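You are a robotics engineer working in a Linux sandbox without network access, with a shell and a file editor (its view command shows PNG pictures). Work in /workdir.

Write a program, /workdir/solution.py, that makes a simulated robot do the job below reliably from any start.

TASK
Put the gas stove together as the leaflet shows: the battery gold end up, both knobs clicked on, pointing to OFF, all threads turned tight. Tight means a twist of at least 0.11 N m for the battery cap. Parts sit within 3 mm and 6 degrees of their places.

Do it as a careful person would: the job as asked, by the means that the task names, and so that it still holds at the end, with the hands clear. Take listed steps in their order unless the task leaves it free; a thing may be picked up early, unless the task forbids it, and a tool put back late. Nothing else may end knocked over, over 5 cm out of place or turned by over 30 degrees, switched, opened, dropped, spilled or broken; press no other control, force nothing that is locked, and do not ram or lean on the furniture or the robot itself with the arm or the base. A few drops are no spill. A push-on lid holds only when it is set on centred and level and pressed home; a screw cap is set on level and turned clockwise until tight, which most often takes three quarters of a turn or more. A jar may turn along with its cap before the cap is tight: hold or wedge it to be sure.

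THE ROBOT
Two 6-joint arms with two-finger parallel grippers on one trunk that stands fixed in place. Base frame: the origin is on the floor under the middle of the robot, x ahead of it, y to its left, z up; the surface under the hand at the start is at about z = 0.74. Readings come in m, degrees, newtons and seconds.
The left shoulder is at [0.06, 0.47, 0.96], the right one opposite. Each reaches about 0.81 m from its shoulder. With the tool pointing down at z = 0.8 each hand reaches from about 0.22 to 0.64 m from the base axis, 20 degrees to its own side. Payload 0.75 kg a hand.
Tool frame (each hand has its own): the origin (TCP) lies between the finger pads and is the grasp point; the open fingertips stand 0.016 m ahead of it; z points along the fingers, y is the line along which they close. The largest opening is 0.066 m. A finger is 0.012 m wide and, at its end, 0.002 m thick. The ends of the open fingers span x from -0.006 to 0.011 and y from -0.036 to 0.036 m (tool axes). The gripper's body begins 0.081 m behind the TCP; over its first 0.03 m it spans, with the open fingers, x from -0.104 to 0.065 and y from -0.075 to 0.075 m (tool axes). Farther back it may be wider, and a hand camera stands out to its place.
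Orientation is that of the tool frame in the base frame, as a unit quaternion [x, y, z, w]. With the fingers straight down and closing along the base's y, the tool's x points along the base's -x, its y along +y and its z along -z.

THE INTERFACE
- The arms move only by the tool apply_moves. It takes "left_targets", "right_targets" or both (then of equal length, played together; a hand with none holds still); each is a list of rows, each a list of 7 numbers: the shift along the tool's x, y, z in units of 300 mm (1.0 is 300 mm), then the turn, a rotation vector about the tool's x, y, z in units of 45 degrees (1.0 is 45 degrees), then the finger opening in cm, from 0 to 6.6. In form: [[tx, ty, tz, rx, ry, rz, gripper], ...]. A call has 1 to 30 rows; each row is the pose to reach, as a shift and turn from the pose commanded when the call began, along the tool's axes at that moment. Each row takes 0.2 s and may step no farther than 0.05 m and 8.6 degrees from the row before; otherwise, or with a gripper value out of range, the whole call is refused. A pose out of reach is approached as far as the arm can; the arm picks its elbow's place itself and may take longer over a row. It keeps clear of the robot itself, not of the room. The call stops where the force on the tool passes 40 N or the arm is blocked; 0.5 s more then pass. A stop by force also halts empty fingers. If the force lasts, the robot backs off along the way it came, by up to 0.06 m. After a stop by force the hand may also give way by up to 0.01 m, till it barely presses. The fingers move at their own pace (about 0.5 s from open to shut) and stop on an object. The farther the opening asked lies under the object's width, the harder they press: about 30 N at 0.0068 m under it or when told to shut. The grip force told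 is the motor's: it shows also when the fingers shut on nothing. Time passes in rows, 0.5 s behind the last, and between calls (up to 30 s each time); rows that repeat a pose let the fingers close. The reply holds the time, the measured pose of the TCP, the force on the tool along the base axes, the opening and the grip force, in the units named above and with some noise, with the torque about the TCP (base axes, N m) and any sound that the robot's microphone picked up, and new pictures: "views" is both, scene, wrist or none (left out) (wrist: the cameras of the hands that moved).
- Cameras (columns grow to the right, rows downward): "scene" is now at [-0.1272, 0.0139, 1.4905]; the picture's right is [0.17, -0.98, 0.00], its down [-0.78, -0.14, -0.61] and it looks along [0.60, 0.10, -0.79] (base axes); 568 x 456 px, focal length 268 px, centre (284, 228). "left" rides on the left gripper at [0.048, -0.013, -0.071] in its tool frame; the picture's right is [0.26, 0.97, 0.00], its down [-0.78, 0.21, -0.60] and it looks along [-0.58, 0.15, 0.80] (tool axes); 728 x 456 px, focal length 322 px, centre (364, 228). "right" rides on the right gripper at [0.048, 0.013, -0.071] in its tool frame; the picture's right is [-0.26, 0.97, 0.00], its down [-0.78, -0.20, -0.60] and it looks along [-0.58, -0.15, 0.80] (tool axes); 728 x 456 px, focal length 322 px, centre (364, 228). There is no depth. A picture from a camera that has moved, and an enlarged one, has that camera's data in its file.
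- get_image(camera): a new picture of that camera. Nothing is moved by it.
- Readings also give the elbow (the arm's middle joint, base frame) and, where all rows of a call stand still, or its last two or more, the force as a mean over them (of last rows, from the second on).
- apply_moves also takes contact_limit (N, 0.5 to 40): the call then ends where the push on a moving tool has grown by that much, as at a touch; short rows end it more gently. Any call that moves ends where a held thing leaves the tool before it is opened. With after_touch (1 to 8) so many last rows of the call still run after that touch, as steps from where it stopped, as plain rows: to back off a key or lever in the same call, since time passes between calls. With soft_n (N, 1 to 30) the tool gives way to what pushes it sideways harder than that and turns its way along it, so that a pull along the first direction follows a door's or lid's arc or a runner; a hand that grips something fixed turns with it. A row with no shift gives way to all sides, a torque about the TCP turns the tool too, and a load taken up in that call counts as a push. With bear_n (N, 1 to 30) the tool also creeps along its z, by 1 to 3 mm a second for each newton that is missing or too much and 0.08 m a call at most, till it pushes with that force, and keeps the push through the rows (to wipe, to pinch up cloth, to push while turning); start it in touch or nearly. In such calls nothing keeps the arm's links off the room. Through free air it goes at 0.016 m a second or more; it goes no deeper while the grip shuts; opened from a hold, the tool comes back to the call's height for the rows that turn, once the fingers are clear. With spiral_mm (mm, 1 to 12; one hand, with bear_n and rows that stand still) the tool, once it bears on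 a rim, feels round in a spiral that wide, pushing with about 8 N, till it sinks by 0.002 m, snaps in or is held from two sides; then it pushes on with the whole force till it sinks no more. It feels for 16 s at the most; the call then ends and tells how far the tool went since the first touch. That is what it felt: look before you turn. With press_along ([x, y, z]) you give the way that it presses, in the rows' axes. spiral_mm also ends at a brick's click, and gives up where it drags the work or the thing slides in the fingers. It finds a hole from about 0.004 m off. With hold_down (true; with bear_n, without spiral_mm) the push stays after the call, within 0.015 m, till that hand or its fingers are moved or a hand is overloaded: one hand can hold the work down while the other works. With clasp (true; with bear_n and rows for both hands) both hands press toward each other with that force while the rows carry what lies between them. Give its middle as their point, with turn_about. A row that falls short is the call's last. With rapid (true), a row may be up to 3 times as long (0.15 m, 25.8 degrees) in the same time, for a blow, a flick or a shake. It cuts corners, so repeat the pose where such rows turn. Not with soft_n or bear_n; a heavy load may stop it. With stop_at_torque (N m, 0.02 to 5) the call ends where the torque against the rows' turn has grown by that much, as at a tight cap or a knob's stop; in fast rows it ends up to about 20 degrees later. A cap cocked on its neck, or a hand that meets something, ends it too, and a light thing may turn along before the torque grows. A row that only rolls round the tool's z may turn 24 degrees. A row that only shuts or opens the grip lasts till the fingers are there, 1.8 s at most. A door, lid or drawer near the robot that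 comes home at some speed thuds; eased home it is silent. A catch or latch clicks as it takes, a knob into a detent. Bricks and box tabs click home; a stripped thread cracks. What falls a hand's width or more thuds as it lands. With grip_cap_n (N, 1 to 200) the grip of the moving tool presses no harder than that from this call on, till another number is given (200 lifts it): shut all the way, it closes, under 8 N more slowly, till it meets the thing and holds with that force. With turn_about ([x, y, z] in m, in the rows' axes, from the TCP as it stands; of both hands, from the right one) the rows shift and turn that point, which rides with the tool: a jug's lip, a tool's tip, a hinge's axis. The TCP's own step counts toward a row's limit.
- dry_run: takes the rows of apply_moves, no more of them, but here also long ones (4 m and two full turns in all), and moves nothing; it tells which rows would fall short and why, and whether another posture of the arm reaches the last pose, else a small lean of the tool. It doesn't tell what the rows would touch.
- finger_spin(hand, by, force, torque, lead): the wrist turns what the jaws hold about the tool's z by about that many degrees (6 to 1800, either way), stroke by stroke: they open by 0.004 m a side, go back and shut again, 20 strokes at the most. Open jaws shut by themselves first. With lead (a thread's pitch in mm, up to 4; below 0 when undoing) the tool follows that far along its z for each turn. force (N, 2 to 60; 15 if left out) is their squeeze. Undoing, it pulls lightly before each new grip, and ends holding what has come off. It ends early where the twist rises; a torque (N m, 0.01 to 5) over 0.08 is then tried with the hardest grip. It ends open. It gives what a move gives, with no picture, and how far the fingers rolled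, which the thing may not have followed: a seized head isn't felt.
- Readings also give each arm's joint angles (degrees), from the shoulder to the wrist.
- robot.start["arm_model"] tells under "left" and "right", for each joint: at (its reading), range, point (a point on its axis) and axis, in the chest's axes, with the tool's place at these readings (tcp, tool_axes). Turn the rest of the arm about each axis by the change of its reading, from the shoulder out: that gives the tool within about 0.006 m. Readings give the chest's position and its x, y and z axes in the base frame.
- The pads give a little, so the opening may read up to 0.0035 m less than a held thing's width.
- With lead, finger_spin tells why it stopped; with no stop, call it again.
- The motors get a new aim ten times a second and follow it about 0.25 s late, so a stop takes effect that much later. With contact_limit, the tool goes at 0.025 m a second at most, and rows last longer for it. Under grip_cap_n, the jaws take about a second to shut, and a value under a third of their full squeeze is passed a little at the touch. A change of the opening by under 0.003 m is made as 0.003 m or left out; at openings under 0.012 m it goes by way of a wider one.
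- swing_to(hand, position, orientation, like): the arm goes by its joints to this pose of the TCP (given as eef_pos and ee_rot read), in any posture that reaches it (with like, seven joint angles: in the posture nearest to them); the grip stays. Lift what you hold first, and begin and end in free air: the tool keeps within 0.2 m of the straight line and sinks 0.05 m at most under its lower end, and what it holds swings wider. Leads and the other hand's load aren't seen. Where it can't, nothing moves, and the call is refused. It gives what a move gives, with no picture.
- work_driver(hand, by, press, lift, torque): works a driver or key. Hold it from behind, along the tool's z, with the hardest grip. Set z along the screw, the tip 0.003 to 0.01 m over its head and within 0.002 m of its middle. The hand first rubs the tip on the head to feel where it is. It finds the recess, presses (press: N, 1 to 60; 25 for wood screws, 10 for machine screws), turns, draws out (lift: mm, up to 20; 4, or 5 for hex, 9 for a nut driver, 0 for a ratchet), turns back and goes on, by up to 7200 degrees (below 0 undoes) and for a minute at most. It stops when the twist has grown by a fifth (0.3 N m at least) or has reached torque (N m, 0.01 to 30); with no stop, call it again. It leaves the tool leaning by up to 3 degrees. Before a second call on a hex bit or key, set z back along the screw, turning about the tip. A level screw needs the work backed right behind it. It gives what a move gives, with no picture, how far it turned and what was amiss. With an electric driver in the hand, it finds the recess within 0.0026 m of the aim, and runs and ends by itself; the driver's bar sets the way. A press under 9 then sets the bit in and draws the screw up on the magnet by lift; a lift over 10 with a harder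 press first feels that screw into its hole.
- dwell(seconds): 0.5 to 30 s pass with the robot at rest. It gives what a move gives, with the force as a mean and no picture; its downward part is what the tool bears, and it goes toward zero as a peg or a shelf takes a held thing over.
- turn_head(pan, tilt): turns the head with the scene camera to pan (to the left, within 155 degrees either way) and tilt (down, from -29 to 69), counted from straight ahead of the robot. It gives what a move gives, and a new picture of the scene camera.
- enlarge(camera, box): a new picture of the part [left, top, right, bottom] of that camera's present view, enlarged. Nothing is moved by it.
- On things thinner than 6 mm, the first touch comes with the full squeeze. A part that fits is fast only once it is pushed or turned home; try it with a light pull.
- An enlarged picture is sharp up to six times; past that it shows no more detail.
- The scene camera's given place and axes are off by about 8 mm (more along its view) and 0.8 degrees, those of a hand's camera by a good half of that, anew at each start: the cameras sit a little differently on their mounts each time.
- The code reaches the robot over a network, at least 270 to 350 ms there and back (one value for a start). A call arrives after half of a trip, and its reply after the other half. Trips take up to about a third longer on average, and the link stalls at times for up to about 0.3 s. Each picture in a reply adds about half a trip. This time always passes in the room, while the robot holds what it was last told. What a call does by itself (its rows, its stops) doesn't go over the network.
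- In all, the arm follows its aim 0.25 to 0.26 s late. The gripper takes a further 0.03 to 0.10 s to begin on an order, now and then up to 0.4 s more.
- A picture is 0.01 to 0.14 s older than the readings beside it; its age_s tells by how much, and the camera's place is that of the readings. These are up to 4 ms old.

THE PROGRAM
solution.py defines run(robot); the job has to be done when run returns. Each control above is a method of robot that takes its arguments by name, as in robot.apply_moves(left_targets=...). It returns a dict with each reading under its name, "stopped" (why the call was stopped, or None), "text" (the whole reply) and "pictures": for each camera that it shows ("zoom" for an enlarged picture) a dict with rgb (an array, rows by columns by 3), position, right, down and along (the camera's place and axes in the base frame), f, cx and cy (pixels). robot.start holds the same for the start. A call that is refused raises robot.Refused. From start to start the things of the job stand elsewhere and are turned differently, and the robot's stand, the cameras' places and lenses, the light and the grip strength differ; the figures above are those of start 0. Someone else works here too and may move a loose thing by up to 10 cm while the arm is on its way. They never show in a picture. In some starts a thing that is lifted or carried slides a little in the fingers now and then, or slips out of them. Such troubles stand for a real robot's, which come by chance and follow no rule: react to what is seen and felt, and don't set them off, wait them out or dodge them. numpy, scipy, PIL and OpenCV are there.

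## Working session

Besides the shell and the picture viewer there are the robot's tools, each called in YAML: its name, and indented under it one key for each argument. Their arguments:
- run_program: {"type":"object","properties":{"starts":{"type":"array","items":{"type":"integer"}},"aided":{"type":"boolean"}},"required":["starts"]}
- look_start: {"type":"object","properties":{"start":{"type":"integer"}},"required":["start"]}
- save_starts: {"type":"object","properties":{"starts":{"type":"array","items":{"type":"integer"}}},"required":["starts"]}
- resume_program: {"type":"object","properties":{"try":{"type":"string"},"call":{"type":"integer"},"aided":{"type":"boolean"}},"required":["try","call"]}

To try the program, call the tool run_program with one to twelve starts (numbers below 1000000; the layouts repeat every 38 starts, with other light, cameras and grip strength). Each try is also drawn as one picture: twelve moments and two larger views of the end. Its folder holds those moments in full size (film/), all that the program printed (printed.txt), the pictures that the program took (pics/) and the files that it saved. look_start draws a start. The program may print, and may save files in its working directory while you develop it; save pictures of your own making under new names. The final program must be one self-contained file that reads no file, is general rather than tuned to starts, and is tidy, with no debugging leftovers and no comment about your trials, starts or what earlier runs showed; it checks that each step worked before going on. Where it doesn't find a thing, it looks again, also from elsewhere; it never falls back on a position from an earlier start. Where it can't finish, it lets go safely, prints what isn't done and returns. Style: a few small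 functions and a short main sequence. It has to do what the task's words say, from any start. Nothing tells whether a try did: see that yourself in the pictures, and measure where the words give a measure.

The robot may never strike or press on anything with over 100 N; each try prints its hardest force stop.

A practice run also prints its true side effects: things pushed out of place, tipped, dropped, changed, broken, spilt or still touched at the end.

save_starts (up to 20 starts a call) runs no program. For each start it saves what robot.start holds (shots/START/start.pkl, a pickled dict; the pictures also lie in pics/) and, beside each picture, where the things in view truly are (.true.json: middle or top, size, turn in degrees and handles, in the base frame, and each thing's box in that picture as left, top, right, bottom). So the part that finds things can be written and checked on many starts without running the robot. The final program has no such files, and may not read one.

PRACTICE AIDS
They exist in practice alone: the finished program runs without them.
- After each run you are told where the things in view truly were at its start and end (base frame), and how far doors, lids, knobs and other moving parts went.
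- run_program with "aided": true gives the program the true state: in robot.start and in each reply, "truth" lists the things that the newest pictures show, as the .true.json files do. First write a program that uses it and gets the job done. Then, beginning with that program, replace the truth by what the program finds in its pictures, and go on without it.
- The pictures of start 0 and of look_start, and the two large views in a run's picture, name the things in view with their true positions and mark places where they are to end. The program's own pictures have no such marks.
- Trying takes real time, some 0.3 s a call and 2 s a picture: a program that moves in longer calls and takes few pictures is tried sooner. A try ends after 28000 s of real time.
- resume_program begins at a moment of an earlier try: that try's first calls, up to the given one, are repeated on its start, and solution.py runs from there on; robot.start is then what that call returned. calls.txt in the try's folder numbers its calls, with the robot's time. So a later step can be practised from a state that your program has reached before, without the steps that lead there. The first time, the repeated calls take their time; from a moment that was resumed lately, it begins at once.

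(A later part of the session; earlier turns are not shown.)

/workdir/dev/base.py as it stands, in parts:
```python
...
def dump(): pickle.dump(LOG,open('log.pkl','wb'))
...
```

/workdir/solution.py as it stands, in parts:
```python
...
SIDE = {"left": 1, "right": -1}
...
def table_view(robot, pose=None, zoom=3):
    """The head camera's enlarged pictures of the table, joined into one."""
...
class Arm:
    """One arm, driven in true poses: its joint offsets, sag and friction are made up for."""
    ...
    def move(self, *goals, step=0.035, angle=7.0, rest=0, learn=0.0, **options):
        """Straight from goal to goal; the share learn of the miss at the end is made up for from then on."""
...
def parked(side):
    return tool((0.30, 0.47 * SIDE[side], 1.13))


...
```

```bash
cd /workdir && cat src/3_pictures.py src/4_arm.py
```

```text
# ---------------------------------------------------------------- pictures

def camera_pose(picture):
    T = shift(*picture["position"])
    axes = np.stack([picture["right"], picture["down"], picture["along"]], 1)
    T[:3, :3] = Rotation.from_matrix(axes).as_matrix()
    return T


class View:
    """A picture with the best known pose of its camera."""

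    def __init__(self, picture, pose):
        self.pose, self.f = pose, picture["f"]
        self.centre = np.array([picture["cx"], picture["cy"]])
        self.rgb = picture["rgb"]
        self.tone = cv2.GaussianBlur(np.sqrt(self.rgb.astype(np.float32) + 4), (0, 0), 0.8)
        self.clear = np.pad(np.ones(np.subtract(self.rgb.shape[:2], 6), np.uint8), 3)
        self.slopes = {}

    def pixel(self, points):
        p = carry(inv(self.pose), points)
        return p[..., :2] / np.maximum(p[..., 2:], 1e-3) * self.f + self.centre

    def ground(self, pixels, z):
        rays = np.insert((pixels - self.centre) / self.f, 2, 1, axis=-1) @ self.pose[:3, :3].T
        return self.pose[:3, 3] + rays * (z - self.pose[2, 3]) / np.minimum(rays[..., 2:], -1e-6)

    def sample(self, image, pixels):
        grid = np.float32(pixels - 0.5).reshape(-1, pixels.shape[-2], 2)
        values = cv2.remap(image, grid, None, cv2.INTER_LINEAR)
        return values.reshape(pixels.shape[:-1] + image.shape[2:])

    def normals(self, T, edges):
        at = self.pixel(carry(T, edges[:, :3]))
        along = self.pixel(carry(T, edges[:, :3] + 1e-4 * edges[:, 3:6])) - at
        along /= norm(along, axis=1, keepdims=True) + 1e-12
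        return at, along @ [[0, 1], [-1, 0]]

    def nearest_edges(self, T, edges, reach):
        """For each sample the place, normal and weight of the picture's edge next to it."""
        at, across = self.normals(T, edges)
        steps = np.arange(-reach - 1, reach + 1.1, 0.5)
        comb = at[:, None] + steps[:, None] * across[:, None]
        along = across[:, None, ::-1] * [1, -1]
        profile = sum(self.sample(self.tone, comb + k * along) for k in (-1, 0, 1)) / 3
        slope = profile[:, 2:] - profile[:, :-2]
        size = norm(slope, axis=2) / 1.73 * (slope.sum(2) * edges[:, 6:7] >= 0)
        peak = (size[:, 1:-1] >= size[:, 2:]) & (size[:, 1:-1] > size[:, :-2])
        merit = size[:, 1:-1] * peak * np.exp(-0.5 * (steps[2:-2] / (0.6 * reach)) ** 2)
        best = merit.argmax(1)
        a, b, c = (size[np.arange(len(at)), best + k] for k in range(3))
        offset = steps[best + 2] + np.clip(0.25 * (a - c) / np.minimum(a - 2 * b + c, -1e-6), -0.5, 0.5)
        seen = self.sample(self.clear, comb[:, [0, len(steps) // 2, -1]]).all(1)
        weight = np.clip((b - 0.1) / 0.4, 0, 1) * (merit.max(1) > 0) * seen
        return at + offset[:, None] * across, across, weight, seen

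    def hide(self, points):
        """Leaves out the part of the picture that lies behind the hull of the points."""
        hull = cv2.convexHull(np.int32(np.clip(self.pixel(points), -9000, 9000)))
        cv2.polylines(cv2.fillConvexPoly(self.clear, hull, 0), [hull], True, 0, 5)

    def scan(self, T, edges, offsets, blur):
        """How well the picture's edges follow the given ones, for each offset of the pose T."""
        if blur not in self.slopes:
            tone = cv2.GaussianBlur(self.tone, (0, 0), blur)
            dx, dy = (cv2.Sobel(tone, -1, *way) * (blur + 0.8) / 8 for way in ((1, 0), (0, 1)))
            xx, yy, xy = (dx * dx).mean(2), (dy * dy).mean(2), (dx * dy).mean(2)
            self.slopes[blur] = np.dstack([xx - yy, 2 * xy]) * (self.clear / (xx + yy + 0.03))[..., None]
        across = self.normals(T, edges)[1]
        doubled = np.stack([across[:, 0] ** 2 - across[:, 1] ** 2, 2 * across[:, 0] * across[:, 1]], 1)
        pixels = self.pixel(carry(T, edges[:, :3]) + offsets[:, None])
        return (self.sample(self.slopes[blur], pixels) * doubled).sum(2).mean(1)

    def holes(self):
        """Places on the hob's plane of dark round spots as large as the holes for the pan supports."""
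        grey = self.tone.mean(2) ** 2
        dark = grey < 0.55 * cv2.morphologyEx(grey, cv2.MORPH_CLOSE, np.ones((45, 45), np.uint8))
        found = []
        for contour in cv2.findContours(np.uint8(dark), cv2.RETR_LIST, cv2.CHAIN_APPROX_NONE)[0]:
            rim = self.ground(contour[:, 0] + 0.5, HOB)
            radii = norm(rim - rim.mean(0), axis=1)
            if len(rim) > 7 and 0.0022 < radii.mean() < 0.0065 and radii.std() < 0.25 * radii.mean():
                found.append(rim.mean(0))
        return np.reshape(found, (-1, 3))


def fit(view, outline, T, slack, reaches=(5, 3, 2, 2)):
    """Moves the pose T, within its slack, until the outline lies on the view's edges.

    Returns the pose, its information matrix and the share of the outline that was found.
    """
    start, x, prior = T, np.zeros(6), np.diag(np.maximum(slack, 1e-6) ** -2.0)
    for reach in reaches:
        edges = outline(carry(inv(T), view.pose[:3, 3]))
        found, across, weight, seen = view.nearest_edges(T, edges, reach)
        miss, *moved = [((view.pixel(carry(start @ twist(x + dx), edges[:, :3])) - found) * across).sum(1)
                        for dx in np.vstack([np.zeros(6), 1e-5 * np.eye(6)])]
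        J, dx = (moved - miss).T / 1e-5, np.zeros(6)
        for scale in reach * np.array([1, 0.5, 0.3, 0.25, 0.25]):
            w = weight / (1 + ((miss + J @ dx) / scale) ** 2) ** 2
            information = J.T @ (J * w[:, None]) + prior
            dx = -np.linalg.solve(information, J.T @ (w * miss) + prior @ x)
        x = x + dx
        T = start @ twist(x)
    return T, information, (weight * (abs(miss + J @ dx) < 1)).sum() / max(seen.sum(), 1)


def support_of(view, shape, T, floor=-1.0):
    """The share of the shape's silhouette that the view shows at the pose T."""
    edges = shape.outline(carry(inv(T), view.pose[:3, 3]), floor)
    edges = edges[edges[:, 7] > 0]
    found, _, weight, seen = view.nearest_edges(T, edges, 2)
    near = norm(found - view.normals(T, edges)[0], axis=1) < 1.3
    return (weight * near).sum() / max(seen.sum(), 0.2 * len(edges), 1)


def refine(view, shape, poses, offsets, slack, floor=-1.0):
    """The best fit of the shape from among the poses with their offsets, and how well it is seen."""
    starts = []
    blur = round(float(np.clip(0.001 * view.f / norm(poses[0][:3, 3] - view.pose[:3, 3]), 0.5, 3)) * 2) / 2
    for T in poses:
        edges = shape.outline(carry(inv(T), view.pose[:3, 3]), floor)
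        scores = view.scan(T, edges[edges[:, 7] > 0], offsets, blur)
        starts.append((scores.max(), shift(*offsets[scores.argmax()]) @ T))
    starts = [T for _, T in sorted(starts, key=lambda start: -start[0])[:3]]
    fits = [fit(view, lambda eye: shape.outline(eye, floor), T, slack, (2 + 1.5 * blur, 2 + blur / 2, 2, 2))[0]
            for T in starts]
    return max(((T, support_of(view, shape, T, floor)) for T in fits), key=lambda result: result[1])


def match_holes(view, stove, reach):
    """The stove's pose as this view has it, roughly, from the holes in its top."""
    spots, holes = view.holes(), carry(stove, HOLES)
    guesses = [s - h for s in spots for h in holes if norm(s - h) < reach]
    if not guesses:
        return stove, 0

    def gaps(guess):
        return norm(spots[:, None] - holes - guess, axis=2)

    guess = max(guesses, key=lambda g: np.exp(-(gaps(g).min(0) / 0.015) ** 2).sum() - 0.3 * norm(g) / reach)
    paired = gaps(guess).min(0) < 0.03
    pixels = view.pixel(spots[gaps(guess).argmin(0)[paired]])
    eye = view.pose

    def moved(x):
        return shift(*guess) @ eye @ twist(x) @ inv(eye) @ stove

    def misfit(x):
        return np.r_[(view.pixel(carry(moved(x), HOLES[paired])) - pixels).ravel(), x[:3] / 0.01, x[3:] / 0.05]

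    result = least_squares(misfit, np.zeros(6), loss="soft_l1")
    return moved(result.x), int((norm(result.fun[:-6].reshape(-1, 2), axis=1) < 4).sum())


def locate_stove(view, stove, reach):
    rough, holes = match_holes(view, stove, reach)
    pose, information, _ = fit(view, lambda eye: STOVE_EDGES, rough, [0.01] * 3 + [0.05] * 3)
    return pose, information, holes


def table_view(robot, pose=None, zoom=3):
    """The head camera's enlarged pictures of the table, joined into one."""
    base = robot.start["pictures"]["scene"]
    height, width = base["rgb"].shape[:2]
    corners = View(base, camera_pose(base)).pixel([(x, y, TABLE) for x in (0.2, 0.92) for y in (-0.68, 0.72)])
    left, top = np.maximum(corners.min(0), 0).astype(int)
    right, bottom = np.minimum(corners.max(0), (width, height)).astype(int)
    w, h = width / zoom, height / zoom
    joined = np.zeros((zoom * height, zoom * width, 3), np.uint8)
    for u in np.linspace(left, right - w, int(np.ceil((right - left) / (w - 4)))):
        for v in np.linspace(top, bottom - h, int(np.ceil((bottom - top) / (h - 4)))):
            tile = robot.enlarge(camera="scene", box=[u, v, u + w, v + h])["pictures"]["zoom"]
            k = zoom * base["f"] / tile["f"]
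            warp = np.array([[k, 0, zoom * base["cx"] - k * (tile["cx"] - 0.5) - 0.5],
                             [0, k, zoom * base["cy"] - k * (tile["cy"] - 0.5) - 0.5]])
            cv2.warpAffine(tile["rgb"], warp, joined.shape[1::-1], joined, cv2.INTER_LINEAR, cv2.BORDER_TRANSPARENT)
    picture = {"rgb": joined, **{key: zoom * base[key] for key in ("f", "cx", "cy")}}
    return View(picture, camera_pose(base) if pose is None else pose)


# ---------------------------------------------------------------- arms

FRICTION = np.array([0.21, 0.7, 0.35, 0.12, 0.03, 0.25])     # degrees by which a moving joint trails its aim


class Arm:
    """One arm, driven in true poses: its joint offsets, sag and friction are made up for."""

    def __init__(self, robot, side):
        self.robot, self.side = robot, side
        self.offsets, self.mount_error, self.trail = np.zeros((3, 6))
        self.grip, self.droop, self.sightings, self.fingertips = OPEN, np.zeros(3), [], None
        self.take(robot.start)
        self.mount = inv(self.read) @ camera_pose(robot.start["pictures"][side])
        self.anchor()

    def take(self, reply):
        self.reply = reply
        self.read = shift(*reply[self.side + "_eef_pos"])
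        self.read[:3, :3] = Rotation.from_quat(reply[self.side + "_ee_rot"]).as_matrix()
        self.joints = inverse(self.side, self.read)
        self.width = reply[self.side + "_width"]
        self.force = np.array(reply[self.side + "_wrist_force"])

    @property
    def pose(self):
        return forward(self.side, self.joints + self.offsets)

    def sag(self, q):
        reach = forward(self.side, q) @ [0, 0, -0.1, 1]
        return np.array([0, 2.3 * norm(reach[:2] - shoulder(self.side)[:2]), 0.6, 0, 0.1, 0])

    def anchor(self):
        """An absolute command to stay, after which the arm's aim is known again."""
        self.aim, self.wanted = forward(self.side, self.joints - self.sag(self.joints)), self.joints
        try:
            self.take(self.robot.swing_to(hand=self.side, position=self.aim[:3, 3].tolist(),
                                          orientation=Rotation.from_matrix(self.aim[:3, :3]).as_quat().tolist()))
            self.adrift = False
        except self.robot.Refused:
            self.adrift = True

    def send(self, aims, **options):
        """Plays the aims, 30 at a time; tells why the arm stopped, if it did."""
        for first in range(0, len(aims), 30):
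            steps = [untwist(inv(self.aim) @ aim) for aim in aims[first:first + 30]]
            rows = [[*map(float, s[:3] / 0.3), *map(float, np.degrees(s[3:]) / 45), 100 * self.grip] for s in steps]
            self.take(self.robot.apply_moves(**{self.side + "_targets": rows}, **options))
            self.aim = aims[first:first + 30][-1]
            if self.reply["stopped"]:
                note("STOPPED", self.reply["stopped"])
                self.aim, self.wanted = self.read, self.joints
                return self.reply["stopped"]
            if "out of reach" in self.reply["text"]:
                note("OUT OF REACH", self.reply["text"][-200:])
                self.anchor()
                return "out of reach"

    def move(self, *goals, step=0.035, angle=7.0, rest=0, learn=0.0, **options):
        """Straight from goal to goal; the share learn of the miss at the end is made up for from then on."""
        aims, pose = [self.aim], shift(*self.droop) @ forward(self.side, self.wanted + self.offsets)
        for goal in goals:
            for pose in between(pose, goal, step, angle):
                q = inverse(self.side, shift(*-self.droop) @ pose) - self.offsets
                self.trail, self.wanted = np.clip(self.trail + 4 * (q - self.wanted), -FRICTION, FRICTION), q
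                aims += between(aims[-1], forward(self.side, q - self.sag(q) + self.trail), 0.048, 8.4)
        stopped = self.send(aims[1:] + aims[-1:] * rest, **options)
        if not stopped:
            self.droop = np.clip(self.droop + learn * (self.pose - pose)[:3, 3], -0.012, 0.012)
        return stopped

    def settle(self, goal, within=0.001, tries=4):
        """Goes to a goal close by and mends the miss."""
        for _ in range(tries):
            stopped = self.move(goal, step=0.008, angle=3, learn=0.6)
            if stopped or norm((self.pose - goal)[:3, 3] * [1, 1, 0.5]) < within:
                break
        note("  settle", _ + 1, (self.pose - goal)[:3, 3] * 1e3)
        return stopped

    def set_grip(self, width, **options):
        self.grip = max(width, 0.0)
        return self.send([self.aim] * 3, **options)

    def look(self):
        picture = self.robot.get_image(camera=self.side)["pictures"][self.side]
        view = View(picture, self.pose @ self.mount @ twist(self.mount_error))
        for side in (1, -1) * bool(self.fingertips):
            knuckle = grid((-0.022, 0.027), side * (self.width / 2 + np.array([0, 0.038])), (-0.05, -0.037))
            for points in finger(self.width, side, (-0.0005, 0.055)), knuckle:
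                view.hide(carry(self.pose, points))
        return view


def parked(side):
    return tool((0.30, 0.47 * SIDE[side], 1.13))


def sight_fingers(arm, view):
    """Measures where the camera sits from the open fingers in its picture."""
    edges = np.vstack([finger_edges(1), finger_edges(-1)])
    nominal = view.pose @ inv(arm.mount)
    fits = [fit(view, lambda eye: edges, nominal @ shift(*offset), [0.005] * 3 + [0.003] * 3, (20, 10, 5, 3, 2))
            for offset in grid((-0.005, 0, 0.005), (-0.003, 0.003), (-0.006, 0, 0.006))]
    pose, _, share = max(fits, key=lambda result: result[2])
    note("fingers", arm.side, share, untwist(inv(nominal) @ pose)[:3] * 1e3)
    if share > 0.6:
        arm.fingertips = list(carry(inv(view.pose) @ pose, (0.004, 0, 0.016)))


def sight_stove(arm, stove):
    view = arm.look()
    pose, information, holes = locate_stove(view, stove, 0.055)
    if holes >= 3:
        about_tool = inv(pose) @ arm.pose
        play = [untwist(about_tool @ twist(v) @ inv(about_tool)) for v in np.diag([0.0005] * 3 + [0.0015] * 3)]
        whiten = inv(np.linalg.cholesky(inv(information) + np.transpose(play) @ play))
        arm.sightings.append((arm.joints, inv(view.pose) @ pose, whiten))
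    return holes >= 3


def calibrate(arms, stove):
    """Joint offsets, camera mounts and the stove's place that explain what the hands' cameras saw."""
    def unpack(x):
        for k, arm in enumerate(arms):
            arm.offsets, arm.mount_error = x[12 * k:12 * k + 6], x[12 * k + 6:12 * k + 12]
        return shift(x[-3], x[-2], HOB) @ turn("z", x[-1])

    def misfit(x):
        placed, out = unpack(x), [(x - mean) / spread]
        for arm in arms:
            mount = arm.mount @ twist(arm.mount_error)
            if arm.fingertips:
                out.append((carry(mount, arm.fingertips) - (0.004, 0, 0.016)) / 0.0005)
            for q, seen, whiten in arm.sightings:
                out.append(whiten @ untwist(inv(forward(arm.side, q + arm.offsets) @ mount @ seen) @ placed))
        return np.concatenate(out)

    spread = np.r_[np.tile([1, 1, 1, 2, 2, 3] + [0.005] * 3 + [0.005] * 3, len(arms)), 0.02, 0.02, 1]
    mean = np.r_[np.zeros(12 * len(arms)), stove[:2, 3], heading(stove)]
    start = np.r_[np.concatenate([np.r_[arm.offsets, arm.mount_error] for arm in arms]), mean[-3:]]
    return unpack(least_squares(misfit, start, x_scale=spread, loss="soft_l1", max_nfev=15).x)
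```

```bash
cd /workdir && cat src/5_bench.py src/6_handling.py; cat build.sh dev/wrap.py
```

```text
# ---------------------------------------------------------------- the bench

class Part:
    def __init__(self, name, pose):
        self.name, self.kind, self.pose, self.fitted = name, KINDS[name], pose, False


def gripping(hold, tilt):
    """The tool's pose in the frame of the part that it holds."""
    half, t = (hold.high - hold.low) / 2, np.radians(tilt)
    back = max((half - 0.005 * abs(np.sin(t))) / np.cos(t), 0.001)
    return (turn("z", hold.angle) @ tool((hold.along, hold.across, hold.low + half), 0, tilt)
            @ shift(-0.0039 + 0.076 * back, 0, back - 0.016))


def viewing(grasp, part):
    """The pose from which the hand looks at a part before it takes it and after it has let go."""
    away = 0.04 + 0.5 * part.kind.shape.radius
    return shift(z=away / 2) @ grasp @ shift(z=-away / 2)


Plan = namedtuple("Plan", "cost arm hold tilt source target")


class Bench:
    """The arms, the stove and the parts, as far as they are known."""

    def __init__(self, robot):
        self.robot, self.parts = robot, []
        self.arms = [Arm(robot, side) for side in SIDE]
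        for arm in self.arms:
            arm.move(parked(arm.side))
        self.scene = table_view(robot)
        seen, _, holes = locate_stove(self.scene, shift(0.5, 0, HOB), 0.4)
        if holes < 6:
            raise Trouble("the stove is not in sight")
        self.stove = shift(seen[0, 3], seen[1, 3], HOB) @ turn("z", heading(seen))
        for arm, burner in zip(self.arms, BURNERS):
            self.survey(arm, carry(self.stove, (*burner, 0)))
        self.scene.pose = self.stove @ inv(seen) @ self.scene.pose

    def survey(self, arm, burner):
        """Looks at the hob from several sides to learn how the arm and its camera are off."""
        for back, up, swing, tilt in ((0.12, 0.17, 0, 0), (0.10, 0.11, 50, 0), (0.10, 0.11, -50, 0), (0.11, 0.05, 0, 40),
                                      (0.07, 0.20, 20, -15), (0.10, 0.07, -25, 15), (0.08, 0.08, 25, 5)):
            azimuth = bearing(arm.side, burner) + swing
            arm.move(tool(burner + carry(turn("z", azimuth), (-back, 0, up)), azimuth, tilt), rest=1)
            if not arm.fingertips and not arm.sightings:
                sight_fingers(arm, arm.look())
                self.stove = calibrate(self.arms, self.stove)
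            if sight_stove(arm, self.stove):
                self.stove = calibrate(self.arms, self.stove)
        arm.move(shift(z=0.1) @ arm.pose, parked(arm.side))
        note(arm.side, len(arm.sightings), arm.offsets, arm.mount_error[:3] * 1e3, np.degrees(arm.mount_error[3:]), self.stove[:3, 3] * 1e3)

    def clearance(self, points, *spared):
        """The least distance (over the last but one axis) of the points from all but the things at the spared poses."""
        x, y, z = np.moveaxis(carry(inv(self.stove), points), -1, 0)
        gaps = [z + HOB - TABLE, np.maximum(points[..., 0] - 0.18, points[..., 2] - 0.83), 0.65 - y,
                np.maximum.reduce([abs(x) - 0.135, abs(y) - 0.25, z]),
                np.maximum.reduce([0.18 + 0.3 * z - x, abs(y + 0.03) - 0.26, z - 0.2])]
        fixtures = [(WELL, 0.017, 0.012), ((0.1, -0.26), 0.02, -0.02)]
        fixtures += [(place, 0.01, 0.02) for place in BURNERS] + [(place, 0.003, 0.013) for place in STEMS]
        things = [(self.stove @ shift(*place), radius, height) for place, radius, height in fixtures]
        things += [(part.pose, part.kind.shape.radius, part.kind.shape.height) for part in self.parts]
        for pose, radius, height in things:
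            if all(apart(pose, other) > 0.012 for other in spared):
                way = points - pose[:3, 3]
                gaps.append(np.maximum(np.hypot(way[..., 0], way[..., 1]) - radius, way[..., 2] - height))
        return np.minimum.reduce(gaps).min(-1)

    def stance(self, arm, part, hold, tilt, pose, sweep=0):
        """The cost of the best way to hold the part at this pose, and the pose turned accordingly."""
        period = part.kind.period
        first = 0 if period else bearing(arm.side, pose[:3, 3]) - heading(pose)
        frames = [pose @ turn("z", first + a) for a in (range(0, 360, period) if period else range(-105, 106, 15))]
        grip = gripping(hold, tilt)
        lifted = [turn("z", -sweep) @ grip, turn("z", sweep) @ grip, shift(z=0.03) @ grip]
        tools = np.array([[frame @ T for T in lifted] for frame in frames])
        reach = norm(tools[..., :3, 3] - HAND * tools[..., :3, 2] - shoulder(arm.side), axis=2).max(1)
        rolls = abs(np.array([roll(arm.side, T) for T in tools[:, 2]]))
        if not ((reach < 0.596) & (rolls < 160)).any():
            return np.inf, pose
        points = np.vstack([carry(T, hand_points(hold.opening)) for T in lifted[:1 + bool(sweep)] + [viewing(grip, part)]])
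        room = self.clearance(np.array([carry(frame, points) for frame in frames]), pose, part.pose)
        costs = (rolls / 120) ** 2 + 300 * np.maximum(0.012 - room, 0) + 40 * np.maximum(reach - 0.56, 0)
        costs[(reach > 0.596) | (rolls > 160) | (room < 0.002)] = np.inf
        return costs.min(), frames[costs.argmin()]

    def plans(self, part, source, target, sweep=0):
        """Ways to take the part from the source to the target with one hand, the best first."""
        found = []
        for arm, hold, tilt in itertools.product(self.arms, part.kind.holds, (-30, -15, 0, 10, 20, 30, 38, 45, 52)):
            put, seat = self.stance(arm, part, hold, tilt, target, sweep)
            take, start = self.stance(arm, part, hold, tilt, source) if put < np.inf else (put, None)
            if take < np.inf:
                found.append(Plan(put + take + (tilt / 28) ** 2 + hold.cost, arm, hold, tilt, start, seat))
        return sorted(found, key=lambda plan: plan.cost)

    def free_spots(self, part):
        """Places on the hob and on the table where the part can be put down on its way."""
        shape = part.kind.shape
        spots = [(x, y, 0) for x, y in grid((-0.09, -0.03), np.arange(-0.18, 0.19, 0.06))
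                 if x - shape.radius > -0.132 and abs(y) + shape.radius < 0.245]
        spots += [(x, y, TABLE - HOB) for x, y in grid([-0.205], np.arange(-0.24, 0.25, 0.06)) if shape.radius < 0.04]
        spots += [(x, y, TABLE - HOB) for x, y in grid((-0.12, 0), (-0.45, -0.37, 0.37, 0.45))]
        body = circle(0, 0, 0.012, shape.radius)[:, :3]
        spots = [self.stove @ shift(*spot) for spot in spots]
        return [spot for spot in spots if apart(spot, part.pose) > 0.04
                and self.clearance(carry(spot, np.vstack([body, body * [0.5, 0.5, 1]])), part.pose) > 0.0115]

    def route(self, part, seat, sweep):
        """The next carry of the part: to its seat or, where no hand can do that well, to a spot between."""
        best = (self.plans(part, part.pose, seat, sweep) or [None])[0]
        cost, direct = best.cost if best else np.inf, True
        if cost > 5:
            for spot in self.free_spots(part):
                for angle in {0: [0], 90: [0, 45], 360: [0, 90, 180, 270]}[part.kind.period]:
                    halt = spot @ turn("z", angle)
                    second = self.plans(part, halt, seat, sweep)
                    first = second and second[0].cost + 3 < cost and self.plans(part, part.pose, halt)
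                    if first and first[0].cost + second[0].cost + 3 < cost:
                        best, cost, direct = first[0], first[0].cost + second[0].cost + 3, False
        if not best:
            raise Trouble("no hand can get at it")
        note("plan", part.name, best.arm.side, "direct" if direct else "relay", round(cost, 1), best.hold[:3], best.tilt, best.source[:3, 3] * 1e3, round(heading(best.source)), best.target[:3, 3] * 1e3, round(heading(best.target)))
        return best, direct

    def travel(self, arm, goal, part=None, held=None):
        """Up, across and down to the goal, no higher than the things on the way need."""
        for other in self.arms:
            if other is not arm and apart(other.pose, parked(other.side)) > 0.03:
                self.travel(other, parked(other.side))
        start, points = arm.pose, hand_points(OPEN if part is None else arm.width)
        spared = [] if part is None else [part.pose]
        if part is not None:
            points = np.vstack([points, carry(held, circle(0, 0, 0, part.kind.shape.radius)[:, :3])])
        corners = [start, goal]
        for k, end in enumerate([start, goal]):
            x, y, _ = carry(inv(self.stove), end[:3, 3])
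            if x > 0.08 and abs(y) > 0.25 and apart(start, goal) > 0.15:
                corners.insert(1 if k == 0 else -1, shift(0.05 - x) @ end)
        path = [start]
        for A, B in zip(corners, corners[1:]):
            swing = roll(arm.side, B) + bearing(arm.side, B[:3, 3]) - roll(arm.side, A) - bearing(arm.side, A[:3, 3])
            middle = between(A, shift(*B[:3, 3]) @ turn("z", -swing) @ shift(*-B[:3, 3]) @ B, 1, 360)[0]
            steps = between(A, middle, min(0.025, max(apart(A, B), 0.001) * 10 / max(abs(swing), 1)), 7)
            path += [shift(*T[:3, 3]) @ turn("z", swing * (k + 1) / len(steps)) @ shift(*-T[:3, 3]) @ T
                     for k, T in enumerate(steps)]
        top = max(start[2, 3], goal[2, 3])
        for height in np.arange(min(top, 1.0), 1.01, 0.01):
            raised = [shift(z=max(height - T[2, 3], 0)) @ T for T in path]
            cloud = np.array([carry(T, points) for T in raised])
            if self.clearance(cloud, *spared).min() > min(0.018, self.clearance(cloud + [0, 0, 0.1], *spared).min() - 0.002):
                break
        stopped = arm.move(*raised, goal)
        if stopped:
            raise Trouble(f"the {arm.side} arm was stopped: {stopped}")
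        if arm.adrift:
            arm.anchor()


# ---------------------------------------------------------------- handling

def inspect(arm, part, expected, radius=0.012, slack=(0.003, 0.003, 0.003, 0.005, 0.005), floor=-1.0):
    """The pose of the part as the hand's camera sees it near the expected one, and how well it is seen."""
    span = np.arange(-radius, radius + 1e-6, 0.0015)
    turns = (-8, -4, 0, 4, 8) if part.kind.period else [0]
    poses = [shift(z=z) @ expected @ turn("z", a) for z in (-0.003, 0, 0.003) for a in turns]
    view = arm.look()
    pose, share = refine(view, part.kind.shape, poses, grid(span, span, [0]), [*slack, 0.05 * bool(part.kind.period)], floor)
    note("  inspect", part.name, share, (pose - expected)[:3, 3] * 1e3, "lean", lean(pose), "turn", wrap(heading(pose) - heading(expected)))
    show(view, part.kind.shape, pose, floor)
    return pose, share


def pick(bench, part, plan):
    """Takes the part; gives its pose in the tool's frame."""
    arm, hold, grip = plan.arm, plan.hold, gripping(plan.hold, plan.tilt)
    arm.grip = OPEN
    bench.travel(arm, viewing(plan.source @ grip, part))
    seen, share = inspect(arm, part, plan.source)
    if share < 0.5:
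        raise Trouble("it is not where it was seen")
    seen = shift(*seen[:3, 3]) @ turn("z", heading(seen))
    arm.grip = hold.opening
    arm.move(shift(z=part.kind.shape.height - hold.low + 0.012) @ seen @ grip, step=0.015)
    arm.settle(shift(z=part.kind.shape.height - hold.low + 0.004) @ seen @ grip, 0.0013)
    arm.settle(shift(z=0.004) @ seen @ grip, 0.0015, 1)
    arm.settle(seen @ grip, 0.0013, 2)
    before = arm.pose
    arm.set_grip(hold.width - 0.009, grip_cap_n=200)
    held = inv(arm.pose) @ seen
    note("  gripped", arm.width, (arm.pose - before)[:3, 3] * 1e3)
    held = shift(y=(inv(grip) @ turn("z", hold.angle) @ shift(hold.along, hold.across))[1, 3]
                 - (held @ turn("z", hold.angle) @ shift(hold.along, hold.across))[1, 3]) @ held
    if not hold.width - 0.0055 < arm.width < hold.width + 0.003:
        raise Trouble("the fingers did not close on it")
    return held


def sight_held(bench, arm, part, held, seat):
    """The part's pose in the fingers and the seat's pose, both from one picture."""
    view, shape = arm.look(), part.kind.shape
    span = np.arange(-0.006, 0.0061, 0.0015)
    expected = arm.pose @ held
    offsets = grid(span, [0], span) @ arm.pose[:3, :3].T
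    pose, share = refine(view, shape, [expected], offsets, [0.002, 0.001, 0.002, 0.03, 0.04, 0.02 * bool(part.kind.period)])
    show(view, shape, pose)
    view.hide(carry(pose, shape.edges[:, :3])) if shape is not SUPPORT else None
    edges = STOVE_EDGES.copy()
    local = inv(seat) @ bench.stove
    edges[:, :3], edges[:, 3:6] = carry(local, edges[:, :3]), edges[:, 3:6] @ local[:3, :3].T
    target, information, found = fit(view, lambda eye: edges, seat, [0.0007, 0.0007, 0.0004, 0.001, 0.001, 0.002], (6, 4, 2, 2))
    note("  held", share, (inv(expected) @ pose)[:3, 3] * 1e3, np.degrees(untwist(inv(expected) @ pose)[3:]), "seat", found, (target - seat)[:3, 3] * 1e3, np.sqrt(np.diag(inv(information)))[:3] * 1e3)
    if share < 0.4:
        raise Trouble("it is not in the fingers")
    return inv(arm.pose) @ pose, target


def height_over(arm, goal):
    return arm.pose[2, 3] - goal[2, 3]


def insert(arm, goal, depth, enough):
    """Lowers the held part into its seat, feeling round if it stands on the rim."""
    arm.settle(shift(z=depth + 0.006) @ goal, 0.0012, 2)
    arm.settle(shift(z=depth + 0.003) @ goal, 0.0008, 3)
    arm.move(shift(z=-0.002) @ goal, step=0.002)
    note("  down", (arm.pose - goal)[:3, 3] * 1e3, arm.force)
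    for radius in (0.002, 0.003, 0.0045, 0.006):
        if height_over(arm, goal) < enough:
            return True
        level = max(height_over(arm, goal) - 0.004, -0.002)
        arm.move(*[shift(*point) @ goal for point in circle(0, 0, level, radius, 10)[:, :3]])
        arm.move(shift(z=-0.002) @ goal, step=0.002)
        note("  wiggle", radius, (arm.pose - goal)[:3, 3] * 1e3, arm.force)
    return height_over(arm, goal) < enough


def let_go(arm, part, plan):
    arm.move(arm.pose)
    arm.set_grip(plan.hold.opening)
    grasp = arm.pose
    arm.move(shift(z=part.kind.shape.height - plan.hold.low + 0.005) @ grasp, step=0.008)
    arm.grip = OPEN
    arm.move(viewing(grasp, part))


def screw(bench, arm, part, plan, seat):
    grip = gripping(plan.hold, plan.tilt)
    centre = shift(*(arm.pose @ inv(grip))[:3, 3])
    middle = bearing(arm.side, seat[:3, 3])
    half = max(a for a in range(10, 61, 5) if a == 10 or
               norm((centre @ turn("z", middle + a) @ grip @ shift(z=-HAND))[:3, 3] - shoulder(arm.side)) < 0.596)
    start, total = heading(plan.target), 0
    while total < 800:
        centre[2, 3] = (arm.pose @ inv(grip))[2, 3]
        for a in np.array_split(np.linspace(start, middle - half, int((start - middle + half) / 4) + 2)[1:], 2):
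            arm.move(*[shift(z=-0.002) @ centre @ turn("z", b) @ grip for b in a])
            at = arm.pose @ inv(grip)
            note("  stroke", round(total), round(heading(at) - a[-1], 2), (at - seat)[:3, 3] * 1e3, arm.force, arm.reply[arm.side + "_wrist_torque"], arm.width, arm.reply["text"][arm.reply["text"].find("sound"):][:60] if "sound" in arm.reply["text"] else "")
        total += start - middle + half
        arm.move(arm.pose)
        arm.set_grip(plan.hold.opening)
        start = middle + half
        arm.move(*[centre @ turn("z", b) @ grip for b in np.linspace(middle - half, start, 9)])
        seen, _ = inspect(arm, part, centre, 0.004)
        centre = shift(*seen[:3, 3])
        note("  cap", (centre - seat)[:3, 3] * 1e3, [(t["centre"], t["yaw"], t["tilt"]) for t in arm.robot.enlarge(camera=arm.side, box=[200, 0, 560, 225])["truth"] if t["name"] == "battery cap"])
        arm.settle(centre @ turn("z", start) @ grip, 0.0015, 2)
        arm.set_grip(0, grip_cap_n=10)


def fit_part(bench, part, place):
    kind = part.kind
    seat = bench.stove @ shift(*place, kind.seat) @ turn("z", 45 * (kind.shape is SUPPORT))
    while not part.fitted:
        plan, direct = bench.route(part, seat, 20 * (kind.shape is LID))
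        arm = plan.arm
        held = pick(bench, part, plan)
        depth = kind.entry - kind.seat if direct else 0
        bench.travel(arm, shift(z=depth + 0.012) @ plan.target @ inv(held), part, held)
        held, target = sight_held(bench, arm, part, held, plan.target)
        goal = target @ inv(held)
        if kind.shape is BATTERY and direct:
            insert(arm, goal, depth, 0.01)
        elif kind.shape is LID and direct:
            insert(arm, shift(z=0.006) @ goal, depth - 0.006, 0.004)
            screw(bench, arm, part, plan, target)
        elif kind.shape is KNOB and direct:
            insert(arm, shift(z=0.003) @ goal, depth - 0.003, 0.004)
            for z in (0.004, 0.008, 0.012, 0.016, 0.02):
                arm.move(shift(z=-z) @ goal, step=0.002)
                note("  press", (arm.pose - goal)[:3, 3] * 1e3, arm.force, arm.reply["text"][-80:])
        else:
            insert(arm, goal, depth, 0.002)
        let_go(arm, part, plan)
        floor = max(-kind.seat, 0) + 0.012 * (kind.shape is BATTERY) if direct else -1
        if kind.shape is BATTERY and direct:
            note("battery", [(t["centre"], t["tilt"]) for t in arm.robot.get_image(camera=arm.side)["truth"] if t["name"] == "igniter battery"])
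            plan, floor = plan._replace(target=shift(z=-0.014) @ plan.target), 0.042
        seen, share = inspect(arm, part, plan.target, 0.006, (0.003, 0.003, 0.003, 0.05, 0.05), floor)
        part.pose, part.fitted = shift(*seen[:3, 3]) @ turn("z", heading(seen)), direct


NAMES = {"igniter battery": "battery", "stove knob": "knob", "large burner base": "large base", "small burner base": "small base"}


def run(robot):
    bench = Bench(robot)
    for t in robot.start["truth"]:
        name = NAMES.get(t["name"], t["name"])
        if name in KINDS:
            bench.parts.append(Part(name, shift(*t["centre"][:2], TABLE) @ turn("z", t["yaw"] + (45 if name == "pan support" else 90))))
    for name, place in STEPS:
        target = bench.stove @ shift(*place)
        part = min((p for p in bench.parts if p.name == name and not p.fitted), key=lambda p: abs(p.pose[1, 3] - 3 * (target[1, 3] - bench.stove[1, 3])))
        try:
            fit_part(bench, part, place)
        except Trouble as trouble:
            print("not done:", name, trouble)
            for arm in bench.arms:
                arm.set_grip(OPEN)
                arm.move(shift(z=0.08) @ arm.pose)
    for arm in bench.arms:
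        bench.travel(arm, parked(arm.side))
#!/bin/bash
cd /workdir; cat src/[1-9]_*.py > dev/all.py; cat dev/all.py dev/wrap.py > solution.py; python -m py_compile solution.py


# ---- development wrapper
import pickle as _pickle, traceback as _tb, time as _time, zlib as _zlib
_LOG = []
_NOTES = open('notes.txt', 'w')
class _Rec:
    def __init__(s, r): s._r = r; s.start = r.start; s.Refused = r.Refused; s._add('start', {}, r.start)
    def _add(s, name, kw, rep):
        d = {k: v for k, v in rep.items() if k != 'pictures'}
        d['pictures'] = {k: {**{a: b for a, b in p.items() if a != 'rgb'}, 'crc': _zlib.crc32(np.ascontiguousarray(p['rgb']).tobytes())} for k, p in (rep.get('pictures') or {}).items()}
        _LOG.append((name, kw, d))
    def __getattr__(s, name):
        def call(**kw):
            rep = getattr(s._r, name)(**kw); s._add(name, kw, rep); return rep
        return call
def note(*a):
    np.set_printoptions(suppress=True, linewidth=200, precision=2)
    print('[%d]' % (len(_LOG) - 1), *[round(float(x), 4 if abs(x) < .1 else 2) if isinstance(x, float) else x for x in a], file=_NOTES, flush=True)
_run = run
def run(robot):
    try: _run(_Rec(robot))
    except Exception: print(_tb.format_exc())
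    finally: _pickle.dump(_LOG, open('log.pkl', 'wb'))
_SHOWN = []
def show(view, shape, T, floor=-1.0):
    _SHOWN.append((len(_LOG) - 1, view.pixel(carry(T, shape.outline(carry(inv(T), view.pose[:3, 3]), floor)[:, :3])).astype('f4')))
    _pickle.dump(_SHOWN, open('shown.pkl', 'wb'))
```

```bash
cd /workdir; cat dev/util.py dev/rp.py dev/see.py dev/plantest.py; ls runs runs/009*; ls shots/0 shots/0/pics; ls dev
```

```text
exec(open('/workdir/dev/base.py').read())
import glob, json, os, sys
np.set_printoptions(suppress=True,linewidth=200,precision=2)
def load(p): return pickle.load(open(glob.glob(p)[-1]+'/log.pkl','rb'))
def rectify(pic,c,z,half=(.16,.28),res=.0005):
    X,Y=np.meshgrid(np.arange(half[0],-half[0],-res),np.arange(half[1],-half[1],-res),indexing='ij')
    uv=proj(pic,np.stack([X+c[0],Y+c[1],0*X+z],-1)).astype(np.float32)
    return cv2.remap(pic['rgb'],uv[...,0]-.5,uv[...,1]-.5,cv2.INTER_CUBIC)
def mosaic(ims,cols,path='/workdir/pics/a.png',scale=1,rgb=True):
    h=max(i.shape[0] for i in ims); w=max(i.shape[1] for i in ims)
    rows=-(-len(ims)//cols); o=np.zeros((rows*h,cols*w,3),np.uint8)
    for k,i in enumerate(ims):
        if i.ndim==2: i=np.dstack([i]*3)
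        o[k//cols*h:k//cols*h+i.shape[0],k%cols*w:k%cols*w+i.shape[1]]=i[...,::-1] if rgb else i
    if scale!=1: o=cv2.resize(o,None,fx=scale,fy=scale,interpolation=cv2.INTER_AREA if scale<1 else cv2.INTER_CUBIC)
    cv2.imwrite(path,o)
import zlib
def loadrun(p):
    d=sorted(glob.glob(p if '/' in p else '/workdir/runs/'+p))[-1]
    L=pickle.load(open(d+'/log.pkl','rb')); idx={}
    cache=d+'/crc.pkl'
    if os.path.exists(cache): idx=pickle.load(open(cache,'rb'))
    else:
        for f in glob.glob(d+'/pics/*.png'):
            idx[zlib.crc32(np.ascontiguousarray(cv2.imread(f)[...,::-1]).tobytes())]=f
        try: pickle.dump(idx,open(cache,'wb'))
        except OSError: pass
    for n,kw,r in L:
        for p in r['pictures'].values(): p['file']=idx.get(p['crc'])
    return L
def getpic(L,i,key=None):
    ps=L[i][2]['pictures']; p=dict(ps[key] if key else list(ps.values())[0])
    p['rgb']=np.ascontiguousarray(cv2.imread(p['file'])[...,::-1]); return p
# offline replay helpers
exec(open('/workdir/dev/util.py').read())
class Replay:
    class Refused(Exception): pass
    class End(Exception): pass
    def __init__(s,L): s.L=L; s.i=0; s.start=s._rep(0)
    def _rep(s,i):
        r=dict(s.L[i][2]); r['pictures']={k:getpic(s.L,i,k) for k in r['pictures']}; return r
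    def __getattr__(s,name):
        def call(**kw):
            s.i+=1
            if s.i>=len(s.L): raise Replay.End()
            assert s.L[s.i][0]==name,(s.i,s.L[s.i][0],name)
            return s._rep(s.i)
        return call
def run_code(run):
    d=sorted(glob.glob('/workdir/runs/'+run))[-1]
    return open(d+'/solution.py').read().split('# ---- development wrapper')[0]
def last_reading(L,i):
    while 'left_eef_pos' not in L[i][2]: i-=1
    return L[i][2]
def view_at(L,i,arms,scene=None):
    cam=L[i][1].get('camera')
    pic=getpic(L,i)
    if cam=='scene': return View(pic,scene.pose)
    a=arms[cam]; a.take(last_reading(L,i)); return a.look(pic)
def overlay(view,T,E,im=None,col=(0,255,0),scale=1):
    im=cv2.resize(view.rgb,None,fx=scale,fy=scale,interpolation=cv2.INTER_CUBIC) if im is None else im
    for u,v in view.pixel(carry(T,E[:,:3]))*scale:
        if 1<=u<im.shape[1]-1 and 1<=v<im.shape[0]-1: im[int(v-.5):int(v-.5)+2,int(u-.5):int(u-.5)+2]=col
    return im
def note(*a): pass
import sys
exec(open('/workdir/dev/util.py').read())
d=sorted(glob.glob('/workdir/runs/'+sys.argv[1]))[-1]; L=loadrun(d); S=pickle.load(open(d+'/shown.pkl','rb'))
ims=[]
for i in map(int,sys.argv[2:]):
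    im=getpic(L,i)['rgb']; im=(255*(im/255.)**.7).astype(np.uint8)
    for k,p in S:
        if k==i:
            for u,v in p:
                if 0<=u<im.shape[1] and 0<=v<im.shape[0]: im[int(v),int(u)]=(0,255,0)
    cv2.putText(im,str(i),(5,20),0,.7,(255,255,0),2); ims.append(im[:380])
mosaic(ims,min(len(ims),2 if len(ims)<=4 else 3),scale=1 if len(ims)<=4 else .85)
import sys,time,json,pickle
exec(open('/workdir/dev/all.py').read())
np.set_printoptions(suppress=True,linewidth=200,precision=0)
LOGS=[]
def note(*a): LOGS.append(a)
class A:
    def __init__(s,side): s.side=side
for s in map(int,sys.argv[1:]):
    th=json.load(open(f'/workdir/shots/{s}/pics/000_scene.true.json'))['things']
    b=Bench.__new__(Bench); b.arms=[A('left'),A('right')]; b.parts=[]
    c=[t for t in th if t['name']=='gas stove'][0]['centre']; b.stove=shift(c[0],c[1]+.011,HOB)
    for t in th:
        name=NAMES.get(t['name'],t['name'])
        if name in KINDS: b.parts.append(Part(name,shift(*t['centre'][:2],TABLE)@turn('z',t['yaw']+(45 if name=='pan support' else 90))))
    out=[]; t0=time.time()
    for name,place in STEPS:
        c=[p for p in b.parts if p.name==name and not p.fitted]
        if not c: out.append('?'); continue
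        part=max(c,key=lambda p:p.pose[1,3]*np.sign(place[1])); kind=part.kind
        seat=b.stove@shift(*place,kind.seat)@turn('z',45*(kind.shape is SUPPORT)); o=''
        for k in range(4):
            try: plan,direct=b.route(part,seat,20*(kind.shape is LID))
            except Trouble: o+='XXXX '+name; break
            o+='%s%d(%.0f)'%(plan.arm.side[0],plan.tilt,plan.cost)+('R' if plan.hold.angle==45 else ''); part.pose=plan.target
            if direct: break
        part.fitted=True; part.pose=seat; out.append(o)
    print(s,' '.join(out),round(time.time()-t0),flush=True)
runs:
003_start0
004_start1
004_start2
004_start45
004_start58
004_start6
005_start10
005_start16
006_start4
007_start10
008_start29
009_start29

runs/009_start29:
calls.txt
crc.pkl
film
film.png
log.pkl
notes.txt
pics
printed.txt
shown.pkl
solution.py
shots/0:
pics
start.pkl

shots/0/pics:
000_left.json
000_left.png
000_left.true.json
000_right.json
000_right.png
000_right.true.json
000_scene.json
000_scene.png
000_scene.true.json
a1.pkl
a1.py
a2.pkl
a2.py
a3.py
a4.py
a5.py
a6.pkl
a6.py
a7.py
a8.py
all.py
base.py
core.py
e1.py
e2.py
e3.py
e4.py
e5.py
eng.py
plantest.py
rp.py
see.py
shape.py
util.py
wrap.py
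```

View /workdir/start0/pics/000_scene.png

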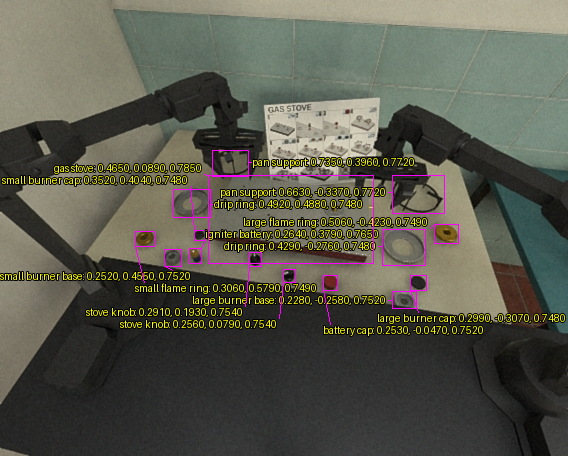

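```bash
cd /workdir && cat > dev/collect.py <<'EOF'


def run(robot):
    import pickle
    arms = [Arm(robot, side) for side in SIDE]
    for arm in arms:
        arm.move(parked(arm.side))
    view = table_view(robot)
    r = robot.get_image(camera="scene")
    truth = {(t["name"], tuple(t["centre"])): t for t in r["truth"] + robot.start["truth"]}
    cv2.imwrite("joined.png", view.rgb[..., ::-1])
    pickle.dump(dict(pose=view.pose, f=view.f, centre=view.centre, truth=list(truth.values())), open("joined.pkl", "wb"))
def note(*a): pass
EOF
cat src/[1-4]_*.py dev/collect.py > solution.py
```

```text
(no output)
```

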